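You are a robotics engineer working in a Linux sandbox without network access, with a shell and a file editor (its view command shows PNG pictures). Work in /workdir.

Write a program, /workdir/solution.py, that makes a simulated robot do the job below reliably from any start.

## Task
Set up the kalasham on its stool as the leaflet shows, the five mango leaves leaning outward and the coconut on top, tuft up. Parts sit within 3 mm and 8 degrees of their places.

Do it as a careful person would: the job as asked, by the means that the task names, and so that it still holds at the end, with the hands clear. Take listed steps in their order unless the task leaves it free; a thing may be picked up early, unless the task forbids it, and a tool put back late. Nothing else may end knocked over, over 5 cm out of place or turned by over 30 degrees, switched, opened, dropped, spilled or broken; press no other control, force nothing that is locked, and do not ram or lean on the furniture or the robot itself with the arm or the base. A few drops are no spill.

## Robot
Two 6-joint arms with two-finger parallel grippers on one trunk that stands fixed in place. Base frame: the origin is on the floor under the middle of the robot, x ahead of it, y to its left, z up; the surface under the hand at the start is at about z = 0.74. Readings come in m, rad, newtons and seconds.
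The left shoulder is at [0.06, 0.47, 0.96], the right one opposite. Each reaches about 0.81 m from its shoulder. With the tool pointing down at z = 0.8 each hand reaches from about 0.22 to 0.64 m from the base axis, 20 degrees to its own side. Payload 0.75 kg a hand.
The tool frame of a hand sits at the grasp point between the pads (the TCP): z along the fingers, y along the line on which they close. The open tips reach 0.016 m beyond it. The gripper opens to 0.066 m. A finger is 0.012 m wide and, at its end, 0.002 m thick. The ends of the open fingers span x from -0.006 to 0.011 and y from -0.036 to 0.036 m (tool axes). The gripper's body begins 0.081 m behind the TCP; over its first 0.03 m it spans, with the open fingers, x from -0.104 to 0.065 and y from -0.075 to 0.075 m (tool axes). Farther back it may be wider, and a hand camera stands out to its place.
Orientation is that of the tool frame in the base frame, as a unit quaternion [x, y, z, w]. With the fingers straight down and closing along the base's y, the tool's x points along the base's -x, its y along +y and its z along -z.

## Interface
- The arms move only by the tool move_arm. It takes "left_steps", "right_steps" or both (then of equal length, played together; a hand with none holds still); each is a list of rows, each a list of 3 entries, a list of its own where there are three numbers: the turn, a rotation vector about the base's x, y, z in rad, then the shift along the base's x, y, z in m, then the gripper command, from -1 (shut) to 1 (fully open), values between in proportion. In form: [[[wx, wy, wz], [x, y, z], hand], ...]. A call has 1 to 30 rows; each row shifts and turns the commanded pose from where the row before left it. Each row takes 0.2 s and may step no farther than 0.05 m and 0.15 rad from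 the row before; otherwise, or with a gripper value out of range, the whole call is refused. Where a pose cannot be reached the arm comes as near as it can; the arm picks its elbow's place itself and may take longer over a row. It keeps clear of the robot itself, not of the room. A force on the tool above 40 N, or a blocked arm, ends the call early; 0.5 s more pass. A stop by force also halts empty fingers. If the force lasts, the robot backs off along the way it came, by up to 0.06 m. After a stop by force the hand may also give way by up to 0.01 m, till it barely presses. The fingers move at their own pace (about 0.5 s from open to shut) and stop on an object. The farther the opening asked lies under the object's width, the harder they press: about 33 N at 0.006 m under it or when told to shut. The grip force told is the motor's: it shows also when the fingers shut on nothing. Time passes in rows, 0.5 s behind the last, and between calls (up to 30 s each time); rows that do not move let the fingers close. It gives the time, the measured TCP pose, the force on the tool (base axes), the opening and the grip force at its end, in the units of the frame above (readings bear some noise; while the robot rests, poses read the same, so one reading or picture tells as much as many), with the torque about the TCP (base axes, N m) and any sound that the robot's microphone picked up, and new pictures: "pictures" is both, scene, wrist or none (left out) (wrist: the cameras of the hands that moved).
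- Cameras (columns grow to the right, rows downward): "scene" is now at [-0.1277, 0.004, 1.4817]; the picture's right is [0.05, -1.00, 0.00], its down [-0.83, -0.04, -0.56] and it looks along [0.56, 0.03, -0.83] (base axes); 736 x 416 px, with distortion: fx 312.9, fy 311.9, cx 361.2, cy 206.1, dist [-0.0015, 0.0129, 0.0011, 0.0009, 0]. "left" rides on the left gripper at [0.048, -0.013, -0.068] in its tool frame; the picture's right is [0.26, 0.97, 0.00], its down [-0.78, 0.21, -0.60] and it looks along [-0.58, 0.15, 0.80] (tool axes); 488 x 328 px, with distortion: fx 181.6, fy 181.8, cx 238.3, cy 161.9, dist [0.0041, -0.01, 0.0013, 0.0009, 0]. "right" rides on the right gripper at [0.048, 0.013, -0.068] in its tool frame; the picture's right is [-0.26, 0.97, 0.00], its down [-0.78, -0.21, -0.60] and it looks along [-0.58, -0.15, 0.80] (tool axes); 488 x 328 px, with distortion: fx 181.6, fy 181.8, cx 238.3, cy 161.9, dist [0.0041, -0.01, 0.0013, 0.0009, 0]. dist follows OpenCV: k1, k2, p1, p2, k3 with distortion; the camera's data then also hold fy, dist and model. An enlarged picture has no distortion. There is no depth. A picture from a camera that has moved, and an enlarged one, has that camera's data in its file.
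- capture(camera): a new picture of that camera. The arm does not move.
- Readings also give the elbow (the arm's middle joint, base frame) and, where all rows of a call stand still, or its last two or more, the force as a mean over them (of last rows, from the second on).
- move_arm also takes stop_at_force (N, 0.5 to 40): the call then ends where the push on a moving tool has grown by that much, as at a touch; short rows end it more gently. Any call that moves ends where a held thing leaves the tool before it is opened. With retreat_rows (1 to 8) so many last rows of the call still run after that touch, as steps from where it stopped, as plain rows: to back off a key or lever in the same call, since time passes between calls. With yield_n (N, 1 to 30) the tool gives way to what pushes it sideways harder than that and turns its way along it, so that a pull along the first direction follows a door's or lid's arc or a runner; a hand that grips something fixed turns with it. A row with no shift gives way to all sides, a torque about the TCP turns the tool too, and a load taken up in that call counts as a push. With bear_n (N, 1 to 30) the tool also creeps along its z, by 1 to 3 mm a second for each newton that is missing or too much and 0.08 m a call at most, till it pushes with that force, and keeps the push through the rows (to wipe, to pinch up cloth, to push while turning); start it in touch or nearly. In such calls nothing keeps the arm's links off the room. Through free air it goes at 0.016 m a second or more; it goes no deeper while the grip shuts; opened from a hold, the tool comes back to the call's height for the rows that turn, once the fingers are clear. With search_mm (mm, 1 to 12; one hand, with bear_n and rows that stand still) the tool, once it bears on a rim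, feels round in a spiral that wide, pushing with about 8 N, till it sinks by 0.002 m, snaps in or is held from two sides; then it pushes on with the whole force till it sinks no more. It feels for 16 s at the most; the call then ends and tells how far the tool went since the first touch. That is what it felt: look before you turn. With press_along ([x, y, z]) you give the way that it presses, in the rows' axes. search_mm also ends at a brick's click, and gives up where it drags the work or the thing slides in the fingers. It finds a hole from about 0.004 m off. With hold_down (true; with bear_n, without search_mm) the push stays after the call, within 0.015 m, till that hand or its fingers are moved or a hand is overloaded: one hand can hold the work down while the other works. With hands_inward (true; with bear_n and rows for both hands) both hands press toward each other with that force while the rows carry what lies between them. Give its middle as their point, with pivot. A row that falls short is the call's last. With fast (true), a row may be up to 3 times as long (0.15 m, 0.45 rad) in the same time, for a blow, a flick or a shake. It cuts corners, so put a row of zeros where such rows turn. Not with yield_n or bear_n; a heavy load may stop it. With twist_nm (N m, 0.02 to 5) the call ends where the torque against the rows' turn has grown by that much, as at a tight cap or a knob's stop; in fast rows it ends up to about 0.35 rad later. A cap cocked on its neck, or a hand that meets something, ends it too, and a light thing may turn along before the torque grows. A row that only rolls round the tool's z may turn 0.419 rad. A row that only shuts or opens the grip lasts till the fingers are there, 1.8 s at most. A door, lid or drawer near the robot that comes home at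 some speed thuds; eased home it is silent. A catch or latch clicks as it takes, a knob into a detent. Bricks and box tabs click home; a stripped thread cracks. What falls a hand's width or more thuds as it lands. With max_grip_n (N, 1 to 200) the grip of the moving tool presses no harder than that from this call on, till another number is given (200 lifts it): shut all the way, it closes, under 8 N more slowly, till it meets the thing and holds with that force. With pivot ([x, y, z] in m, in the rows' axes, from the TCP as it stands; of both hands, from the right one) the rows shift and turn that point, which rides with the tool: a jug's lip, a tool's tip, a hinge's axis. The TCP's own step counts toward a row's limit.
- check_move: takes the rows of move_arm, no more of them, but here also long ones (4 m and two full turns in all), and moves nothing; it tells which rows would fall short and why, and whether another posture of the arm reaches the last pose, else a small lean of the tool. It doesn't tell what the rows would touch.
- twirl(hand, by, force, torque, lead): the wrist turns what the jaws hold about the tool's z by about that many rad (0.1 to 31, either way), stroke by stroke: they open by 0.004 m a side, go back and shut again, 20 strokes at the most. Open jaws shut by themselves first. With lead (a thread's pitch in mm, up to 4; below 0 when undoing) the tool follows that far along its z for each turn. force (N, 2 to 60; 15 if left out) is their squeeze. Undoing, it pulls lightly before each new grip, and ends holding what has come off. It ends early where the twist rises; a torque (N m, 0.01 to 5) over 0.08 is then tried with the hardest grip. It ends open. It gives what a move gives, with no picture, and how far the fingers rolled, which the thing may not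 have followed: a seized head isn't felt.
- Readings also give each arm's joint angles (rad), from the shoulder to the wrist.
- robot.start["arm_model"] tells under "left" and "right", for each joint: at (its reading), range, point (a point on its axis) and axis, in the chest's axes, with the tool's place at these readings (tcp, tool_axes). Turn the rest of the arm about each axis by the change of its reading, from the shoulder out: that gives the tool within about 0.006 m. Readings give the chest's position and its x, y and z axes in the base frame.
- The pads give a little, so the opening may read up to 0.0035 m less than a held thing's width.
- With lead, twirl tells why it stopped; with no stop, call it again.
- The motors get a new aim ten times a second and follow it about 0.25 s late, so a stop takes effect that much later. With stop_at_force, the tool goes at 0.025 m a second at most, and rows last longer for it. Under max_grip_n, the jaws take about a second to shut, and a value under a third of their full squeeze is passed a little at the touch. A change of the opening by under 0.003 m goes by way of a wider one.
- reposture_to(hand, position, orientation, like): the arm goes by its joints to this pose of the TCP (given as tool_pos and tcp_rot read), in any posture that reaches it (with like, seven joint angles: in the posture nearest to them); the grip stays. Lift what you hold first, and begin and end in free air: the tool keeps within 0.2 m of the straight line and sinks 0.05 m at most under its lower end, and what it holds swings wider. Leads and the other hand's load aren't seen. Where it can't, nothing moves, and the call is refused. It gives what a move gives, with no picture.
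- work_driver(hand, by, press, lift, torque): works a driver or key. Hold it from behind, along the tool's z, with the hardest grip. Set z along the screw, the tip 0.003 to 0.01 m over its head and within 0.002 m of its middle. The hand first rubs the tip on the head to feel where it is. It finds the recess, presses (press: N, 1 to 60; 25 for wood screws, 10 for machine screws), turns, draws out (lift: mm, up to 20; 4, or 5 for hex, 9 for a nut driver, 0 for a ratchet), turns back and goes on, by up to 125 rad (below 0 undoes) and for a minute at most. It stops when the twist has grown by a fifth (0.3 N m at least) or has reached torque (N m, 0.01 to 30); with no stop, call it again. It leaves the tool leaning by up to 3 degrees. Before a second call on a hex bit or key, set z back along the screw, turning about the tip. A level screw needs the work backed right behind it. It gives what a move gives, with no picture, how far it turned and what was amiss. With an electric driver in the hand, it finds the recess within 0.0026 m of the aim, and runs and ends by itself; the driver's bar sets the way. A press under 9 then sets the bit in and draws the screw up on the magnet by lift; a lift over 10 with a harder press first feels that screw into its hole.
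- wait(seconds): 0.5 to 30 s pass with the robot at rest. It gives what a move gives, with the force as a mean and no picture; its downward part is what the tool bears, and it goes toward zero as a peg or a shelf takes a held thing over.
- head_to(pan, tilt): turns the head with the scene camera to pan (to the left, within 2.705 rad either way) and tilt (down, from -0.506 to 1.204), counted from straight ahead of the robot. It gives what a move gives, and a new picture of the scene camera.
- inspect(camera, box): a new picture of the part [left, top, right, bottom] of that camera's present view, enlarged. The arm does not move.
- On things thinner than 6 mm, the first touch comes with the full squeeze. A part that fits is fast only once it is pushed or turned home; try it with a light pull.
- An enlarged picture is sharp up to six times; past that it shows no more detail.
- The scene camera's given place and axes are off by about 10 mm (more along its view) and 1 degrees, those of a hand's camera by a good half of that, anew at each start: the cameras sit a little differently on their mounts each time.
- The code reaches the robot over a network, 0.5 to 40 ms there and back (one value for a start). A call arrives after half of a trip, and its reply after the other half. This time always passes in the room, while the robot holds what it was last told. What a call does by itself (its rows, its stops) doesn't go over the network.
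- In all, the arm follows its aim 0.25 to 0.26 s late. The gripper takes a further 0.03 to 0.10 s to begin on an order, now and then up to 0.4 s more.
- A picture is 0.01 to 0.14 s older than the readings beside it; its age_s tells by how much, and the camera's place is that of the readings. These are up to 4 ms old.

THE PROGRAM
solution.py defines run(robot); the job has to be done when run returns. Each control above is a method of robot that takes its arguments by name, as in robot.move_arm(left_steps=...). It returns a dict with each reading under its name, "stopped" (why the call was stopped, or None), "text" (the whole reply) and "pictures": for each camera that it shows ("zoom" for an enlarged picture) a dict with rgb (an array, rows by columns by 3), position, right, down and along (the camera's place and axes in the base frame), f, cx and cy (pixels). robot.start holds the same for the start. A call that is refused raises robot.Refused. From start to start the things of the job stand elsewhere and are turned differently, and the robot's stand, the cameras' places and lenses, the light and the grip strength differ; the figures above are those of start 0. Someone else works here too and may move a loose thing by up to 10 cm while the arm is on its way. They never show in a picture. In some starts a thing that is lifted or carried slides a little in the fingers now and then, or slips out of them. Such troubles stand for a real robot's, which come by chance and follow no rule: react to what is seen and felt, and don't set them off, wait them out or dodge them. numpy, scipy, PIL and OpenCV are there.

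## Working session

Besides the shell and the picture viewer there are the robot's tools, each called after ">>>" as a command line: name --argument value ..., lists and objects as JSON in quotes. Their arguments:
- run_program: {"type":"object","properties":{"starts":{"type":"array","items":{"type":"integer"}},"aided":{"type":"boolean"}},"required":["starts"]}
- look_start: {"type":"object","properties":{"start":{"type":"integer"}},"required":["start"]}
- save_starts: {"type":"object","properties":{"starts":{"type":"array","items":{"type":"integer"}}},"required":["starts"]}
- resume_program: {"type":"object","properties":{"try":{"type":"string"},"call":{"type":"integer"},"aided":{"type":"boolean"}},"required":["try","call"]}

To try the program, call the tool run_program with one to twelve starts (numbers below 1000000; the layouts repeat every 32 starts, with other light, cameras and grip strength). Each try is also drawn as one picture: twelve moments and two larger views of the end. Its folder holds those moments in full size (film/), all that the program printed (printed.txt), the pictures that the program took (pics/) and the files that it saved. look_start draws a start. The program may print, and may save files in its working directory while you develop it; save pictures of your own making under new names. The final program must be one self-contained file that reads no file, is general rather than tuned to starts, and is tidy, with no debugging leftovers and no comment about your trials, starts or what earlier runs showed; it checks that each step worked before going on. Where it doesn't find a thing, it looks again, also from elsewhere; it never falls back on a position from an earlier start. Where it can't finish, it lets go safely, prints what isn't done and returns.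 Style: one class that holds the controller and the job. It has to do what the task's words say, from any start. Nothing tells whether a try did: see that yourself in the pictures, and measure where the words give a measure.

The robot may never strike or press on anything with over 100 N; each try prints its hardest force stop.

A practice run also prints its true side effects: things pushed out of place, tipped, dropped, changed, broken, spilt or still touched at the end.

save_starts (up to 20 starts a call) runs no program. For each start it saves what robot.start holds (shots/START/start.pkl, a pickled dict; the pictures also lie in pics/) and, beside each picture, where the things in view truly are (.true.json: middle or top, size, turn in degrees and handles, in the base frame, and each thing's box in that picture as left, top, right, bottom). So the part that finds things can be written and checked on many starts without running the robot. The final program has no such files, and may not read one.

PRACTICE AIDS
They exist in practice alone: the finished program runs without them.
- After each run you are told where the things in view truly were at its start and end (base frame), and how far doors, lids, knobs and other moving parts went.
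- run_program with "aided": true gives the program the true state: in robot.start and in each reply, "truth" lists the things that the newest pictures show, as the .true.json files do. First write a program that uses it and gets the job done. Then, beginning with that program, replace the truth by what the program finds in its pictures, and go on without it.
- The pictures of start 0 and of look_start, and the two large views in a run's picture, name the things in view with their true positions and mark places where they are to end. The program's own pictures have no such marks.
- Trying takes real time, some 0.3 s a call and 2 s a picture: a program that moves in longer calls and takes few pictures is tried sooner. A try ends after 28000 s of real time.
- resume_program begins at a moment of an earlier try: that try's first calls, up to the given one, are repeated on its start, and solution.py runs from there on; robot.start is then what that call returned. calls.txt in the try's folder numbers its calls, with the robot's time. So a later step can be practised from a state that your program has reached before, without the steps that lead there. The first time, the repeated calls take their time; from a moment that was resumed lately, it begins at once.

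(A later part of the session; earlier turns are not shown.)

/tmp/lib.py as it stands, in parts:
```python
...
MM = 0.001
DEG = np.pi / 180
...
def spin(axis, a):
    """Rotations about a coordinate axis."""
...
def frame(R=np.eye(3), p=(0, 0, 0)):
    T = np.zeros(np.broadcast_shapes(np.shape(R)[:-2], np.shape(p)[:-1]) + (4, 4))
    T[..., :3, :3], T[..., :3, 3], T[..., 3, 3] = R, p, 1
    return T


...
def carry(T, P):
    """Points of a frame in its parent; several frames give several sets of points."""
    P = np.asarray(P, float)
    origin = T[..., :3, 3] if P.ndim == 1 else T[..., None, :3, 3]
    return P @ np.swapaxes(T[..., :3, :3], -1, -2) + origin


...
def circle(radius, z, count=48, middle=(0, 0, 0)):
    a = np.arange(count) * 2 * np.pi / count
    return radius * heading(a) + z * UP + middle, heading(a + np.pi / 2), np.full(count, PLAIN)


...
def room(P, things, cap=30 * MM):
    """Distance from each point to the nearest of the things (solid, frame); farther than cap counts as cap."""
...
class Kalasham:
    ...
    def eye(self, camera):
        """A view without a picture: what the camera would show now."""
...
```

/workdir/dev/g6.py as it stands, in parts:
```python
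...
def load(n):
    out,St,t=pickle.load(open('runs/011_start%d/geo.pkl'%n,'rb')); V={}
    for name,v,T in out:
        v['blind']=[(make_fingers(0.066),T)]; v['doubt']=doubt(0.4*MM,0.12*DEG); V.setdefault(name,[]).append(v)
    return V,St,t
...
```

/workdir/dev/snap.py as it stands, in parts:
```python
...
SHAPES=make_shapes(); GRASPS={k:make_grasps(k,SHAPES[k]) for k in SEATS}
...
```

View /workdir/runs/033_start279/film.png

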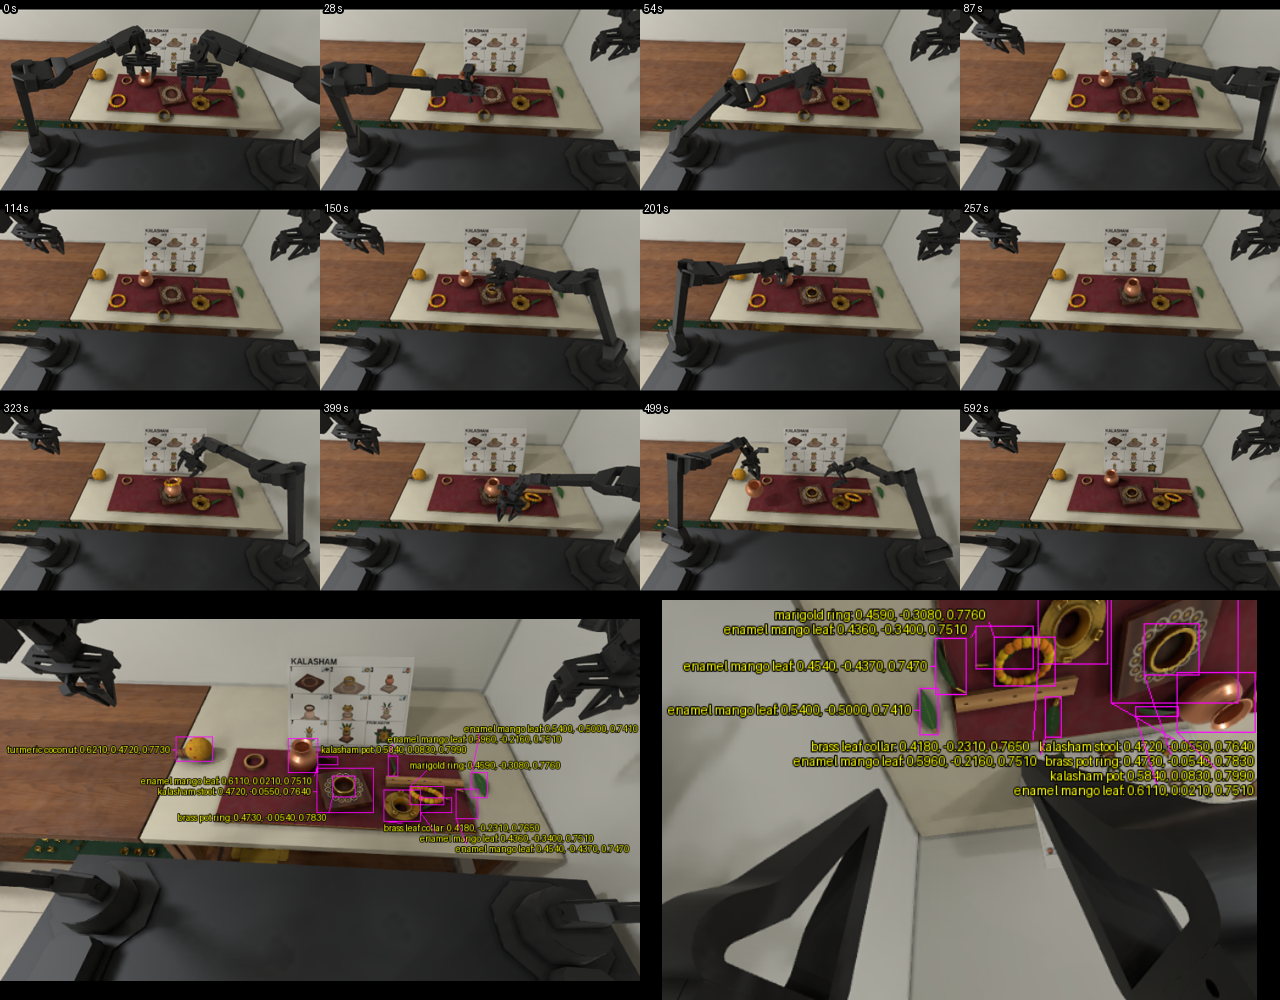

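```bash
cd /workdir; export OMP_NUM_THREADS=1 OPENBLAS_NUM_THREADS=1; cat > /tmp/c1.py <<'E'
import sys; sys.path.insert(0,'/workdir/dev')
from snap import *
pot=[(SHAPES['pot'],np.eye(4))]; P=circle(43.8*MM,0,120)[0]
for tilt in (28,25,22,19,16,13,10,6,3,0):
    print('tilt',tilt)
    for up in (0,2,4,6):
        row=[]
        for s in range(-6,11,2):
            T=frame(spin(1,-tilt*DEG),(s*MM,0,(72.8+44*np.sin(tilt*DEG)+up)*MM)); row.append((room(carry(T,P),pot).min()-8*MM)*1000)
        print('   up',up,np.array(row).round(1))
E
python3 /tmp/c1.py; sed -n '/^def fit/,/^def /p' src/d_vision.py | head -70; sed -n '/^def rated/,/^def /p' src/*.py; cat > /tmp/q2.py <<'E'
import pickle,glob,numpy as np
out=[]
for f in sorted(glob.glob('/workdir/runs/0[23]*/log.pkl')):
    try:
        F=open(f,'rb'); L=[]
        while True: L.append(pickle.load(F))
    except Exception: pass
    for h in ('left','right'):
        m=[(r[h+'_joint angles'][3],i) for i,(n,kw,r) in enumerate(L) if h+'_joint angles' in r]
        if m: out.append((min(m),f.split('/')[-2],h))
print(sorted(out)[:25])
E
python3 /tmp/q2.py
```

```text
tilt 28
   up 0 [-0.5 -1.1 -2.5 -3.8 -5.1 -6.2 -7.4 -8.8 -9.4]
   up 2 [ 0.2  0.3 -1.  -2.3 -3.5 -4.7 -6.  -7.4 -9. ]
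   up 4 [ 1.1  1.2  0.5 -0.7 -1.9 -3.2 -4.7 -6.4 -8.1]
   up 6 [ 1.6  1.6  1.5  0.9 -0.4 -2.  -3.8 -5.6 -7.4]
tilt 25
   up 0 [-1.8 -1.2 -1.8 -3.2 -4.5 -5.7 -6.9 -8.1 -9.4]
   up 2 [-0.9 -0.3 -0.4 -1.6 -2.9 -4.1 -5.3 -6.8 -8.2]
   up 4 [ 0.1  0.5  0.8 -0.1 -1.3 -2.5 -3.9 -5.5 -7.3]
   up 6 [ 0.9  1.   1.3  1.5  0.3 -1.1 -2.9 -4.7 -6.5]
tilt 22
   up 0 [-3.6 -2.4 -1.5 -2.9 -4.1 -5.4 -6.6 -7.8 -9.2]
   up 2 [-2.4 -1.5 -0.3 -1.3 -2.6 -3.8 -5.1 -6.4 -7.8]
   up 4 [-1.4 -0.6  0.1  0.2 -1.  -2.3 -3.6 -5.1 -6.8]
   up 6 [-0.4  0.2  0.8  1.3  0.5 -0.7 -2.3 -4.1 -5.9]
tilt 19
   up 0 [-5.5 -4.  -2.4 -2.2 -3.5 -4.8 -6.  -7.3 -8.5]
   up 2 [-4.4 -2.9 -1.5 -0.7 -2.  -3.2 -4.5 -5.7 -7.1]
   up 4 [-3.  -1.9 -0.7  0.6 -0.4 -1.6 -2.9 -4.3 -5.9]
   up 6 [-2.  -1.1  0.   1.   1.2 -0.1 -1.5 -3.2 -5. ]
tilt 16
   up 0 [-5.5 -3.8 -1.9 -1.8 -3.2 -4.5 -5.7 -6.9 -8.1]
   up 2 [-6.2 -4.2 -2.3 -0.4 -1.6 -2.9 -4.1 -5.3 -6.8]
   up 4 [-5.3 -3.8 -1.9  0.  -0.1 -1.3 -2.6 -3.9 -5.5]
   up 6 [-4.  -2.6 -1.1  0.5  1.5  0.2 -1.1 -2.7 -4.5]
tilt 13
   up 0 [-2.4 -0.7  0.1 -1.3 -2.7 -4.  -5.3 -6.4 -7.6]
   up 2 [-3.5 -1.8 -0.2  0.1 -1.2 -2.5 -3.7 -4.9 -6.2]
   up 4 [-4.6 -2.9 -1.   0.9  0.3 -0.9 -2.1 -3.4 -4.9]
   up 6 [-5.5 -3.5 -1.5  0.5  1.9  0.7 -0.6 -2.1 -3.9]
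tilt 10
   up 0 [ 0.6  1.9  0.5 -0.9 -2.3 -3.7 -5.  -6.2 -7.4]
   up 2 [-0.5  1.1  1.9  0.5 -0.9 -2.2 -3.4 -4.6 -5.9]
   up 4 [-1.7 -0.   1.6  1.9  0.7 -0.6 -1.8 -3.1 -4.5]
   up 6 [-2.8 -1.1  0.5  2.3  2.2  1.  -0.2 -1.7 -3.4]
tilt 6
   up 0 [ 1.7  2.1  0.7 -0.7 -2.2 -3.5 -4.8 -6.  -7.3]
   up 2 [ 2.2  3.5  2.1  0.7 -0.7 -2.  -3.2 -4.5 -5.7]
   up 4 [ 1.9  3.6  3.5  2.1  0.8 -0.4 -1.6 -2.9 -4.3]
   up 6 [ 0.8  2.5  4.1  3.7  2.4  1.2 -0.1 -1.5 -3.2]
tilt 3
   up 0 [-1.1  0.1  0.8 -0.6 -2.  -3.4 -4.6 -5.9 -7.1]
   up 2 [ 0.5  1.7  2.3  0.8 -0.6 -1.8 -3.1 -4.3 -5.5]
   up 4 [ 1.7  3.2  3.7  2.3  1.  -0.3 -1.5 -2.7 -4.1]
   up 6 [ 2.3  4.3  5.1  3.8  2.5  1.3  0.1 -1.3 -3. ]
tilt 0
   up 0 [-4.6 -3.4 -2.  -0.6 -2.  -3.4 -4.6 -5.9 -7.1]
   up 2 [-3.1 -1.8 -0.6  0.8 -0.6 -1.8 -3.1 -4.3 -5.5]
   up 4 [-1.5 -0.3  1.   2.3  1.  -0.3 -1.5 -2.7 -4.1]
   up 6 [ 0.1  1.3  2.5  3.8  2.5  1.3  0.1 -1.3 -3. ]
def fit(parts, views, search=True, seed=0):
    """Lays solids (shape, frame, doubt) over the edges in the views; a view's "doubt" lets its camera move.

    Gives for each part a dict: "T", "cov" (of its middle's shift and its turn), "match" (the share of its
    visible edge samples that lie on an edge), "count" and "per_view"; and the views as they were moved.
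    """
    rng = np.random.default_rng(seed)
    views = [dict(view, tones=tones(view), blind=[thing for thing in view['blind'] if any(
        before(view, *part[:2], [thing]) for part in parts)]) for view in views]
    spreads = [part[2] for part in parts] + [view.get('doubt', doubt(0, 0)) for view in views]
    pivots = [carry(T, shape['middle']) for shape, T, _ in parts]
    pivots += [pivots[0]] * len(views)
    starts = [part[1] for part in parts] + [view['T'] for view in views]
    size = 6 * len(spreads)
    u = np.zeros(size)

    def linearise(scale, least):
        moves = [S @ x for S, x in zip(spreads, u.reshape(-1, 6))]
        now = [shifted(turned(T, m[3:], c), m[:3]) for T, m, c in zip(starts, moves, pivots)]
        moved = [dict(view, T=T) for view, T in zip(views, now[len(parts):])]
        found = []
        for k, view in enumerate(moved, len(parts)):
            for i, (shape, _, _) in enumerate(parts):
                others = [(part[0], now[j]) for j, part in enumerate(parts) if j != i]
                P, uv, normal, kind = outline(view, shape, now[i], others)
                coarse = np.maximum(shape.get('rough', 0) * view['f'] / into(view['T'], P)[:, 2:], 1)
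                J = np.zeros((len(P), size))
                for b, sign in ((i, 1), (k, -1)):
                    J[:, 6 * b:6 * b + 6] = sign * normal_motion(view, P, normal, pivots[b] + moves[b][:3]) @ spreads[b]
                found.append((i, k - len(parts), view, uv, normal * coarse, kind, J / coarse))
        J = np.vstack([item[6] for item in found])
        if len(J) < 12:
            return now, moved, J, None, None
        span = int(np.clip(3 * scale * np.percentile(length(J), 80), least, 70))
        table = np.vstack([edge_strength(*item[2:6], span) for item in found if len(item[3])])
        return now, moved, J, table, np.vstack([np.tile(item[:2], (len(item[3]), 1)) for item in found])

    for scale in (1.0, 0.45, 0.15) if search else ():
        _, _, J, table, _ = linearise(scale, 5)
        if table is None:
            break
        span = table.shape[1] // 2
        table = np.maximum(table - gaussian_filter1d(table, 5, axis=1), 0) + 0.25 * table
        mean, root, rows = np.zeros(size), np.eye(size) * scale, np.arange(len(J)) * table.shape[1]
        for _ in range(7):
            tries = mean + rng.standard_normal((500, size)) @ root.T
            tries[0] = mean
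            blur = np.clip(np.median(length(J @ root)) / 4, 0.5, 5)
            soft = gaussian_filter1d(maximum_filter1d(table, int(blur) * 2 + 1, axis=1), blur, axis=1).ravel()
            at = np.clip(np.rint((tries @ J.T).astype(np.float32)) + span, 0, 2 * span).astype(int)
            worth = soft[at + rows].mean(1) - 0.002 * ((u + tries) ** 2).sum(1)
            best = tries[np.argsort(-worth)[:40]]
            new = np.average(best, 0, weights=np.linspace(1, 0.1, 40) ** 2)
            spread = (best - new).T @ (best - new) / 40
            root = np.linalg.cholesky(0.8 * spread + 0.2 * root @ root.T + 1e-8 * np.eye(size))
            mean = new
        u = u + mean
    normal_matrix = np.eye(size)
    for width in (3.0, 2.0, 1.3, 1.0):
        _, _, J, table, _ = linearise(0, int(2.5 * width) + 2)
        if table is None:
            break
        offset, strength = nearest_edges(table, width)
        step = np.zeros(size)
        for _ in range(4):
            w = strength / (1 + ((offset - J @ step) / (0.6 * width)) ** 2) ** 2 * 0.5
            normal_matrix = (J.T * w) @ J + np.eye(size)
            step = np.linalg.solve(normal_matrix, (J.T * w) @ offset - u)
        u = u + step
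    now, moved, J, table, owner = linearise(0, 4)
def rated(kind, shape, result, views):
    """A fit with its "worth": how well the edges and the colour in the views agree with it."""
    T = result['T']
    weights = [count * facing(view, shape, T) for view, (_, count) in zip(views, result['per_view'])]
    colours = [fill(view, kind, shape, T) if kind in COLOURS else 1 for view in views]
    colour = np.average(colours + [0.7], weights=weights + [5])
    return dict(result, worth=result['match'] * np.sqrt(colour) * min(result['count'] / 40, 1))


def best_turn(shape, T, turns, views):
[((0.176, 241), '033_start279', 'left'), ((0.403, 207), '026_start121', 'left'), ((0.407, 479), '022_start98', 'left'), ((0.44, 73), '033_start283', 'left'), ((0.471, 44), '028_start148', 'right'), ((0.478, 50), '031_start183', 'right'), ((0.478, 547), '022_start96', 'left'), ((0.483, 29), '031_start163', 'left'), ((0.489, 30), '027_start121', 'left'), ((0.489, 42), '025_start119', 'right'), ((0.492, 30), '025_start121', 'left'), ((0.492, 44), '029_start148', 'right'), ((0.492, 58), '031_start163', 'right'), ((0.492, 517), '022_start102', 'left'), ((0.494, 29), '032_start251', 'left'), ((0.497, 43), '026_start119', 'right'), ((0.499, 24), '020_start82', 'left'), ((0.499, 31), '021_start95', 'left'), ((0.501, 217), '031_start183', 'left'), ((0.503, 25), '030_start129', 'left'), ((0.504, 33), '031_start170', 'left'), ((0.504, 46), '030_start129', 'right'), ((0.51, 44), '021_start90', 'right'), ((0.511, 331), '028_start158', 'right'), ((0.513, 335), '033_start266', 'left')]
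```

```bash
cd /workdir && wc -l src/*.py && cat dev/build.sh && cat src/t_job.py
```

```text
   120 src/a_math.py
    70 src/b_arm.py
   353 src/c_solids.py
   246 src/d_vision.py
   111 src/e_dots.py
   311 src/f_find.py
   167 src/g_grasps.py
   184 src/m_core.py
   125 src/n_route.py
    56 src/o_calib.py
   219 src/p_look.py
   171 src/q_plan.py
   309 src/r_skills.py
    84 src/s_nudge.py
   169 src/t_job.py
     6 src/z_run.py
  2701 total
#!/bin/sh
# usage: dev/build.sh [experiment]   (no argument: the final program)
cd /workdir
if [ -n "$1" ]; then cat src/[a-y]_*.py dev/rec.py dev/$1.py > solution.py; else cat src/[a-z]_*.py > solution.py; fi
python3 -c "compile(open('solution.py').read(),'solution.py','exec')"
    # ------------------------------------------------------------ the job

    def on_stool(self, name):
        return length((self.middle(name) - self.at['stool'][:3, 3])[:2]) < 0.1 and self.middle(name)[2] > self.at['stool'][2, 3]

    def easiest(self, names):
        return min(names, key=lambda name: self.best_grasp(name, self.at[name])[0]) if len(names) > 1 else names[0]

    def fetch(self, name):
        """Gets the part, or one like it, into a hand."""
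        alike = [other for other in PARTS if kind_of(other) == kind_of(name) and other not in self.done]
        if not any(other in self.at for other in alike):
            self.search(name)
        known = [other for other in alike if other in self.at]
        known = [other for other in known if self.on_stool(other)] or self.locate(self.easiest(known))
        if not known:
            raise Setback(f'the {kind_of(name)} is not where it was')
        name = self.easiest(known)
        if name == 'coconut' and self.at[name][2, 2] < 0.5 and self.best_grasp(name, self.at[name], loyalty=0)[0] > DETOUR + 1.5:
            if turn := self.best_swivel():
                return self.swivel_coconut(turn)
        misses = sum(length(spot - self.middle(name)) < 40 * MM for spot in self.misses)
        if name in LEAVES and self.at[name][2, 2] < 0.97 and not self.on_stool(name):
            cost = self.best_grasp(name, self.at[name], loyalty=0)[0] + 3 * misses
            if cost > 10:
                after, hand, stroke = self.best_push(name)
                if after < cost - 2:
                    self.misses.clear()
                    return self.push_leaf(name, hand, stroke)
        self.misses.append(self.middle(name))
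        self.take(name)
        self.misses.pop()

    def clear_early(self):
        """Takes up a leaf that the stack would bar, so that it is put elsewhere. Gives whether it took one."""
        for leaf in filter(self.soon_barred, LEAVES):
            if self.clearings < 5:
                self.clearings += 1
                for found in filter(self.soon_barred, self.locate(leaf)):
                    self.take(found)
                    return True
        return False

    def advance(self, name):
        """Takes the job one step toward having a part in its place."""
        self.relays.clear()
        hand = next((hand for hand in HANDS if self.held[hand]), None)
        above = [other for other in self.done if stage(other) > stage(name) and other != 'marigold']
        if hand is None and not above and self.round_neck(name):
            return self.centre_marigold()
        if hand is None:
            return self.take(above[-1]) if above else self.clear_early() or self.fetch(name)
        held, G = self.held[hand]
        if stage(held) != stage(name):
            return self.put_down(hand)
        seats = self.next_seats(held)
        cost, = self.placing(hand, held, inverse(G)[None], np.array([self.width(hand)]))
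        cost += self.carrying(hand, held, self.wanted[hand], seats @ inverse(G))
        seat = seats[cost.argmin()]
        if cost.min() == np.inf:
            if held not in LEAVES or not self.pass_over(hand):
                self.put_down(hand)
        elif self.bring(hand, seat):
            posts = self.posts_for(hand, seat)
            self.place(hand, seat, posts)
            self.count_done(held)
            if not self.seated(held, posts):
                raise Setback(f'the {kind_of(held)} does not sit well')

    def judge(self, name, views):
        """Measures a part that should be in its place. Gives whether it sits well, or None if it isn't there."""
        support = SEATS[kind_of(name)].support
        if support not in self.at or name == 'pot' and 'ring' not in self.at:
            return None
        self.at[name] = self.seat_for(name)
        shown = [outline(view, self.shape(name), self.at[name])[0] for view in self.veiled(views, name)]
        if sum(map(len, shown)) < 45:
            return True
        if name == 'collar':
            self.at[name] = best_turn(self.shape(name), self.at[name], np.arange(-36, 36, 9), self.veiled(views, name)[:1])['T']
        laden = name == 'pot' and 'collar' in self.done
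        spreads = {name: doubt(2.5 * MM, (0.5 if laden else 4) * DEG), support: doubt(0.5 * MM, 0.2 * DEG)}
        others = [] if any(stage(other) > stage(name) for other in self.done) else hanging(name, self.at[name])
        worth, _ = self.measure(spreads, self.veiled(views, name, support), 5, others)
        return self.sits_well(name) if worth > SURE else None

    def review(self):
        """Measures the stool and all that stands on it; what is amiss in three looks counts as not done."""
        free = [hand for hand in HANDS if not self.held[hand]]
        for hand in free:
            self.rest(hand)
        self.follow_stool()
        doubtful, askew = sorted(self.done, key=stage), {}
        for _ in range(3):
            if not doubtful:
                break
            hand = max(free, key=lambda hand: SIDE[hand] * self.at['stool'][1, 3] + self.random.uniform(0, 0.1))
            top = [name for name in doubtful if stage(name) >= stage(doubtful[-1]) - 1]
            posts = self.lookouts(hand, [(self.shape(name), self.at[name]) for name in top],
                                  np.mean([self.at[name][:3, 3] for name in top], 0),
                                  self.solids(*top) + self.limbs(OTHER[hand]) + self.loads())
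            views = self.looks(posts, np.vstack([self.extent(name) for name in ['stool'] + self.done]))
            self.rest(hand)
            for name in list(doubtful):
                verdict = self.judge(name, views)
                if verdict:
                    doubtful.remove(name)
                elif verdict is not None:
                    askew[name] = self.at[name]
        for name in doubtful:
            self.done.remove(name)
            del self.at[name]
            if name in askew:
                self.at[name] = askew[name]

    def recover(self):
        """After a setback: finds out what the hands still hold and what still stands."""
        for hand in HANDS:
            if self.empty(hand):
                self.held[hand] = None
        if all(self.held.values()):
            giver = min(HANDS, key=self.width)
            self.let_go(giver, self.width(giver) + 12 * MM)
        for hand in HANDS:
            if self.held[hand]:
                self.rest(OTHER[hand])
                self.rest(hand)
                if not self.check_load(hand):
                    self.put_down(hand)
        self.review()

    def work(self):
        """Goes on till all sits well, or till it has been set back too often."""
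        setbacks, shaken, reviewed = 0, False, set()
        for _ in range(150):
            try:
                todo = [name for name in PARTS if name not in self.done]
                if not self.ready:
                    self.prepare()
                elif shaken:
                    self.recover()
                    shaken, reviewed = False, set(self.done)
                elif todo in ([], ['coconut']) and reviewed != set(self.done):
                    self.review()
                    reviewed = set(self.done)
                elif todo:
                    self.advance(todo[0])
                else:
                    break
            except (Setback, LookupError, ValueError) as setback:
                self.report(f'Setback: {setback}.')
                setbacks, shaken = setbacks + 1, self.ready
                if setbacks > self.patience:
                    break

    def finish(self):
        """Puts down what the hands still hold, takes them clear and tells how far the job has got."""
        for hand in HANDS:
            for _ in range(3):
                with suppress(Setback):
                    if self.held[hand]:
                        self.put_down(hand)
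                    self.rest(hand)
                    break
        missing = [name for name in PARTS if name not in self.done]
        self.report('Not in place: ' + ', '.join(missing) + '.' if missing else 'The kalasham is set up.')

    def report(self, text):
        print(text)
```

```bash
cd /workdir && cat src/r_skills.py
```

```text
    # ------------------------------------------------------------ taking, passing and setting down

    def approach(self, hand, name, grasp):
        """Brings the open fingers before a part, where that hand's camera sees it well, and measures it again."""
        T, middle = self.where(name), self.middle(name)
        before_it = back(T @ grasp['at'], STANDOFF)
        tools = [turned(back(before_it, far), turn, middle)
                 for far, turn in zip(self.random.uniform(0, 0.03, 60), self.random.normal(0, 20 * DEG, (60, 3)))]
        q, straight = postures(self.arm[hand], np.array(tools)), self.reach(hand, before_it)
        things = self.obstacles(hand)
        q = q[(slack(q) > 0.05) & (travel(q, straight) < 0.17) & (self.clearance(hand, q, things, WIDEST) > 6 * MM)]
        self.opening[hand] = WIDEST if len(q) else grasp['opening']
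        others = [thing for thing in things if length((thing[1] - T).ravel()) > 1e-9]
        focus = carry(T @ grasp['at'], FINGERTIP)
        post = self.best_view(hand, q[:16], [(self.shape(name), T)], focus, others, straight)[0] if len(q) else straight
        self.go(hand, post, still=3)
        own, head = self.views((hand, 'scene'), self.extent(name), name)
        worth, = self.measure({name: doubt(3 * MM, 4 * DEG)}, [dict(own, doubt=doubt(0, 0)), dict(head, doubt=VIEW_DOUBT[1])])
        if worth < SURE:
            raise Setback(f'the {kind_of(name)} is not where it was')

    def pinch(self, hand, tool, grasp):
        """Goes in to a tool frame and shuts the fingers. Gives the part's frame in the tool's, as it should be then."""
        self.opening[hand] = grasp['opening']
        self.go(hand, self.reach(hand, back(tool, 45 * MM)), still=2)
        self.settle(hand, back(tool, 22 * MM), tool, limit=1.1 * MM)
        self.glide(hand, back(tool, 11 * MM), tool, still=2)
        self.grip(hand, 0, max_grip_n=int(grasp['force']))
        if 'base' in grasp and grasp['width'] + 6 * MM < self.width(hand) < 22 * MM:
            # The leaf has jammed half rolled against the felt; lifted, it rolls on.
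            self.glide(hand, raised(self.tool(hand), 8 * MM), still=3)
        width = self.width(hand)
        if abs(width - grasp['width']) < 6 * MM and width > grasp['width'] / 2 - 1.2 * MM and not self.empty(hand):
            return inverse(grasp['holds'])
        if 'base' in grasp and abs(width - self.grasps['leaf']['width'][grasp['base']]) < 6 * MM < width:
            return inverse(grasp['at'])
        self.let_go(hand, grasp['opening'])
        raise Setback(f'the fingers shut to {width / MM:.0f} mm instead of {grasp["width"] / MM:.0f}')

    def let_go(self, hand, opening):
        """Opens the fingers and draws them back."""
        if self.held[hand] is not None:
            name = self.held[hand][0]
            if self.held[OTHER[hand]] is None or self.held[OTHER[hand]][0] != name:
                self.at[name] = self.where(name)
        self.held[hand] = None
        self.grip(hand, opening)
        tool = linkage(self.arm[hand], self.wanted[hand])[0]
        way = np.array([back(tool, far * MM) for far in (10, 20, 32, 45)])
        self.glide(hand, *way[slack(postures(self.arm[hand], way)) > -0.05], pace=0.25)

    def come_to(self, name):
        """Brings a hand before a loose part. Gives the hand, its grasp and the part's frame as that hand sees it."""
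        _, hand, grasp = self.best_grasp(name, self.at[name])
        for _ in range(3):
            if hand is None:
                raise Setback(f'there is no way to grasp the {kind_of(name)}')
            self.rest(OTHER[hand])
            self.approach(hand, name, grasp)
            seen = self.at[name]
            sunk = lowered(self.shape(name), seen, -UP, self.ground())[2, 3] - seen[2, 3]
            sunk = sunk if -3 * MM < sunk < 6 * MM else 0
            self.at[name] = raised(seen, sunk)
            looker, (_, hand, grasp) = hand, self.best_grasp(name, self.at[name], loyalty=3)
            if hand == looker and travel(postures(self.arm[hand], back(seen @ grasp['at'], STANDOFF)), self.wanted[hand]) < 0.25:
                return hand, grasp, seen
        raise Setback(f'no grasp of the {kind_of(name)} stays possible')

    def take(self, name):
        """Picks a loose part up. A grasp that fails is remembered."""
        hand, grasp, seen = self.come_to(name)
        self.tried.append(seen @ grasp['at'])
        self.held[hand] = (name, self.pinch(hand, seen @ grasp['at'], grasp))
        if name in self.done:
            self.done.remove(name)
        self.lift(hand, grasp['opening'], self.at.pop(name))
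        self.tried.pop()

    def draw_out(self, hand):
        """Draws a leaf up out of its slot, in a grip too light to wedge it there."""
        tool = self.tool(hand)
        self.play(hand, [], still=4, max_grip_n=5)
        for step in range(9):
            risen = (self.tool(hand) - tool)[2, 3]
            if risen > 17 * MM:
                return self.play(hand, [], still=5, max_grip_n=FULL_GRIP)
            q = self.reach(hand, raised(tool, risen + 4 * MM))
            self.play(hand, [q + (0.2 + 0.05 * step) * SAG * levers(self.arm[hand], q, FINGERTIP)], still=2)
        self.glide(hand, self.tool(hand))
        self.play(hand, [], still=1, max_grip_n=FULL_GRIP)
        raise Setback('the leaf is stuck in its slot')

    def lift(self, hand, opening, T):
        """Lifts what the fingers have shut on from a frame. If it is stuck or not held well, it is let go again."""
        name, tool = self.held[hand][0], self.tool(hand)
        low, high = raised(tool, 25 * MM), raised(tool, rise(kind_of(name), T))
        try:
            if name in LEAVES and T[2, 2] > 0.97:
                self.draw_out(hand)
            self.glide(hand, low, high, pace=0.25, still=3)
            self.learn(hand, 0.7)
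            if not self.check_load(hand):
                self.go(hand, self.reach(hand, high))
                self.glide(hand, low, raised(tool, 3 * MM), pace=0.25)
                raise Setback(f'the {kind_of(name)} is not in the hand as it should be')
        except Setback:
            self.let_go(hand, opening)
            self.at[name] = T
            raise

    def show(self, hand):
        """Raises and turns a hand so that the head sees more of its load."""
        (name, G), tool = self.held[hand], self.tool(hand)
        tools = [raised(turned(tool, turn, tool[:3, 3]), 50 * MM) for turn in self.random.normal(0, 35 * DEG, (80, 3))]
        q = postures(self.arm[hand], np.array(tools))
        q = q[(slack(q) > 0.08) & (travel(q, self.wanted[hand]) < 0.35)]
        q = q[self.clearance(hand, q, self.obstacles(hand), carried=self.held[hand]) > 12 * MM][:12]

        def doubt_left(posture):
            limbs = self.limbs(hand, posture)
            T = limbs[0][1] @ G
            return blur(self.insight('scene', self.head, [(self.shape(name), T)], carry(T, self.shape(name)['middle']), limbs))

        if len(q):
            self.go(hand, min(q, key=doubt_left), still=3)

    def check_load(self, hand):
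        """Measures how a part lies in the fingers. Gives whether it was seen there."""
        for attempt in range(3):
            if self.empty(hand):
                break
            if attempt:
                self.show(hand)
            if self.measure_load(hand, 1 + attempt):
                return True
        return False

    def measure_load(self, hand, leeway):
        name, G = self.held[hand]
        tool, shape = self.tool(hand), self.shape(name)
        views = self.views((hand, 'scene'), self.extent(name, leeway * 30 * MM), name)
        views = [dict(views[0], doubt=doubt(0.3 * MM, 0)), dict(views[1], doubt=VIEW_DOUBT[1] * leeway)]
        best, turns = dict(worth=0), [tool[:3, 1] * swung for swung in (0, 18, -18, 36, -36, 60, -60, 90, -90)]
        if name in LEAVES:
            turns[3:3] = [(tool @ G)[:3, 2] * rolled for rolled in (20, -20, 90, -90)]
        for turn in turns:
            T = turned(tool @ G, turn * DEG, carry(tool, FINGERTIP))
            spread = swinging(tool, carry(T, shape['middle']), dict(coconut=5, leaf=3).get(kind_of(name), 2) * MM, 7 * DEG)
            (result,), moved = fit([(shape, T, spread)], views)
            best = max(best, rated(kind_of(name), shape, result, moved), key=lambda item: item['worth'])
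            if best['worth'] > (0.65 if name == 'coconut' else 0.55):
                break
        if best['worth'] > SURE:
            self.note(name, best['T'])
        return best['worth'] > SURE

    def centre_marigold(self):
        """Grips the marigold where it lies askew on the pot, holds it level just over its seat and lets it go."""
        hand, grasp, seen = self.come_to('marigold')
        self.pinch(hand, seen @ grasp['at'], grasp)
        tool = raised(self.seat_for('marigold'), 4 * MM) @ grasp['at']
        self.glide(hand, raised(self.tool(hand), 3 * MM), raised(tool, 2 * MM), tool, still=2)
        for _ in range(2):
            if length(self.miss(hand, tool, FINGERTIP)) > MM:
                self.learn(hand, 0.8)
                self.glide(hand, tool, still=2)
        self.let_go(hand, grasp['opening'])
        self.at['marigold'] = self.seat_for('marigold')
        self.count_done('marigold')
        self.review()

    def pass_over(self, giver):
        """Passes a leaf to the other hand. Gives whether a way to do so was found."""
        name, taker = self.held[giver][0], OTHER[giver]
        plan = self.meeting(giver)
        if plan is None:
            return False
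        q, grasp = plan
        self.rest(taker)
        self.go(giver, q, still=3)
        self.approach(taker, name, grasp)
        self.held[taker] = (name, self.pinch(taker, self.where(name) @ grasp['at'], grasp))
        self.let_go(giver, self.width(giver) + 12 * MM)
        self.rest(giver)
        if not self.check_load(taker):
            raise Setback('the leaf was not passed on as it should be')
        return True

    def put_down(self, hand):
        """Sets a hand's load down on the felt."""
        name, G = self.held[hand]
        goal = self.spare_place(hand)
        if goal is None:
            raise Setback(f'there is no place to put the {kind_of(name)} down')
        tool = goal @ inverse(G)
        self.go(hand, self.reach(hand, raised(tool, 40 * MM)), still=3)
        self.settle(hand, raised(tool, 12 * MM), tool, limit=2 * MM)
        self.glide(hand, raised(tool, -MM), still=2)
        self.let_go(hand, self.width(hand) + 10 * MM)

    def measure_on(self, name, posts, shift, turn, others=()):
        """Measures a part together with what it is to sit on. Gives whether both were made out."""
        support = SEATS[kind_of(name)].support
        views = self.looks(posts, np.vstack([self.extent(name, 8 * MM), self.extent(support, 5 * MM)]))
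        return min(self.measure(paired(name, shift, turn), self.veiled(views, name, support), others=others)) > SURE

    def misfit(self, name):
        """How far a part is beside its seat, how far above it, and by what angle it is off."""
        T, seat = self.where(name), self.seat_for(name)
        return length((T - seat)[:2, 3]), (T - seat)[2, 3], gap(T, seat)[1]

    def line_up(self, hand, seat, lead, posts, extra=0):
        """Brings a held part over its seat, shifted by a lead, and measures it there. Gives its height over the
        seat, the change of posture per metre of height, and by how many times the allowed it would miss going down.

        The shoulder alone does the lowering, as the other joints would stick and slip on the way."""
        name, G = self.held[hand]
        way, foot = SEATS[kind_of(name)], UP * self.shape(name)['skin'][:, 2].min()
        point, tool = carry(G, foot), shifted(seat, lead + way.entry * UP) @ inverse(G)
        q = self.reach(hand, tool)
        lift = np.eye(6)[1] / levers(self.arm[hand], q, point)[1]
        hover = raised(linkage(self.arm[hand], q + (way.hover - way.entry) * lift)[0], extra)
        self.settle(hand, hover, raised(hover, -10 * MM), point, 0.7 * MM + extra / 8)
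        if not self.measure_on(name, posts, 1.5 * MM + extra / 14, (2 + extra / (7 * MM)) * DEG):
            raise Setback(f'the {kind_of(name)} and the {way.support} cannot be made out together')
        seat = shifted(self.seat_for(name), lead)
        height = (carry(self.where(name), foot) - carry(seat, foot))[2]
        entering = linkage(self.arm[hand], self.posture(hand) - (height - way.entry) * lift)[0] @ self.held[hand][1]
        aside = length((carry(entering, foot) - carry(seat, foot))[:2])
        return height, lift, max(aside / (0.8 * MM), gap(entering, seat)[1] / way.lean)

    def bring(self, hand, seat):
        """Carries a part to well over its seat. Gives whether it still lies in the fingers as it did."""
        name, G = self.held[hand]
        self.go(hand, self.reach(hand, raised(seat, SEATS[kind_of(name)].hover + 30 * MM) @ inverse(G)), still=3)
        if name in HEAVY and not self.check_load(hand):
            raise Setback(f'the {kind_of(name)} is not in the hand as it should be')
        return angle(G[:3, 2], self.held[hand][1][:3, 2]) < 6 * DEG

    def posts_for(self, hand, seat, enough=0.62):
        """Posts from which a held part is seen well together with its seat, out of the way of the arm that holds it."""
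        name, G = self.held[hand]
        shape, way = self.shape(name), SEATS[kind_of(name)]
        high, tool, low = (raised(seat, height) @ inverse(G) for height in (way.hover + 30 * MM, way.hover, way.drop))
        arm = [limb for T in (high, low) for limb in self.limbs(hand, self.reach(hand, T))]
        arm += self.limbs(hand, self.reach(hand, back(low, 45 * MM)))[1:]
        parts, things = [(shape, tool @ G), (self.shape(way.support), self.at[way.support])], self.solids(way.support)
        focus = carry(raised(seat, way.hover - 4 * MM), UP * shape['skin'][:, 2].min())
        own = self.insight(hand, tool @ self.arm[hand]['mount'], parts, focus, things + [(arm[0][0], tool)])
        posts = self.lookouts(OTHER[hand], parts, focus, things + arm, own * (blur(own) < 5), enough)
        return posts + [(hand, None)] * int(blur(own) < 5 or len(posts) < 2)

    def place(self, hand, seat, posts):
        """Lines a held part up over its seat, by what the cameras see, lowers it and lets it go.

        The pot and the collar have some play, which is used to keep them over the middle of the stool."""
        name = self.held[hand][0]
        way, stacked = SEATS[kind_of(name)], name in ('pot', 'collar')
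        lead = limited(-self.astray.get(way.support, 0 * UP), 0.8 * MM) * stacked
        self.line_up(hand, seat, lead, posts, 14 * MM)
        for attempt in range(10):
            if attempt in (4, 7):
                posts = self.posts_for(hand, seat, 0)
            height, lift, miss = self.line_up(hand, self.seat_for(name), lead, posts)
            if miss > 1 + 0.15 * attempt:
                continue
            hover = self.wanted[hand]
            self.move(hand, [hover - (height - (way.drop or -1.5 * MM)) * lift], 0.1, still=2)
            if way.drop:
                break
            seen = self.measure_on(name, posts, 2 * MM, 3 * DEG)
            aside, above, _ = self.misfit(name)
            if name in LEAVES and aside < 3 * MM and above < way.stuck:
                self.move(hand, [self.wanted[hand] - np.clip(2 * above - 2 * MM, 0, 8 * MM) * lift], 0.1, still=1)
                break
            if name not in LEAVES and seen and aside < 1.8 * MM and above < way.stuck:
                if not stacked or length(self.offset(name)) < (1.2 + 0.2 * attempt) * MM:
                    break
                lead = limited(lead - 0.6 * self.offset(name), 1.3 * MM)
            self.move(hand, [hover + 0.2 * height * lift], 0.15, still=1)
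        else:
            raise Setback(f'the {kind_of(name)} does not go into its place')
        self.let_go(hand, self.width(hand) + 10 * MM)

    def offset(self, name):
        """How far a part is beside the middle of the stool, summed up through its supports."""
        own = self.middle(name) - carry(self.seat_for(name), self.shape(name)['middle'])
        return own * [1, 1, 0] + self.astray.get(SEATS[kind_of(name)].support, 0)

    def sits_well(self, name):
        """Whether a part is where it belongs. A leaf that is down in its socket can't be far off; of the others,
        most is asked while nothing has been put on them."""
        aside, above, turn = self.misfit(name)
        if name in LEAVES:
            return aside < 4 * MM and above < 2.6 * MM and turn < 9 * DEG
        if name != self.done[-1] or self.placings[name] > 3:
            return aside < 4 * MM and abs(above) < 3 * MM and turn < 8 * DEG
        self.astray[name] = self.offset(name)
        centred = name == 'coconut' or length(self.astray[name]) < 2.3 * MM
        return centred and max(aside, abs(above)) < 2.3 * MM and turn < dict(collar=6, marigold=5).get(name, 3) * DEG

    def seated(self, name, posts):
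        """Measures a part that has been let go on its support. Gives whether it sits well."""
        self.at[name] = self.seat_for(name)
        return self.measure_on(name, posts, 3 * MM, 5 * DEG, hanging(name, self.at[name])) and self.sits_well(name)

    def count_done(self, name):
        self.done.append(name)
        self.placings[name] += 1
```

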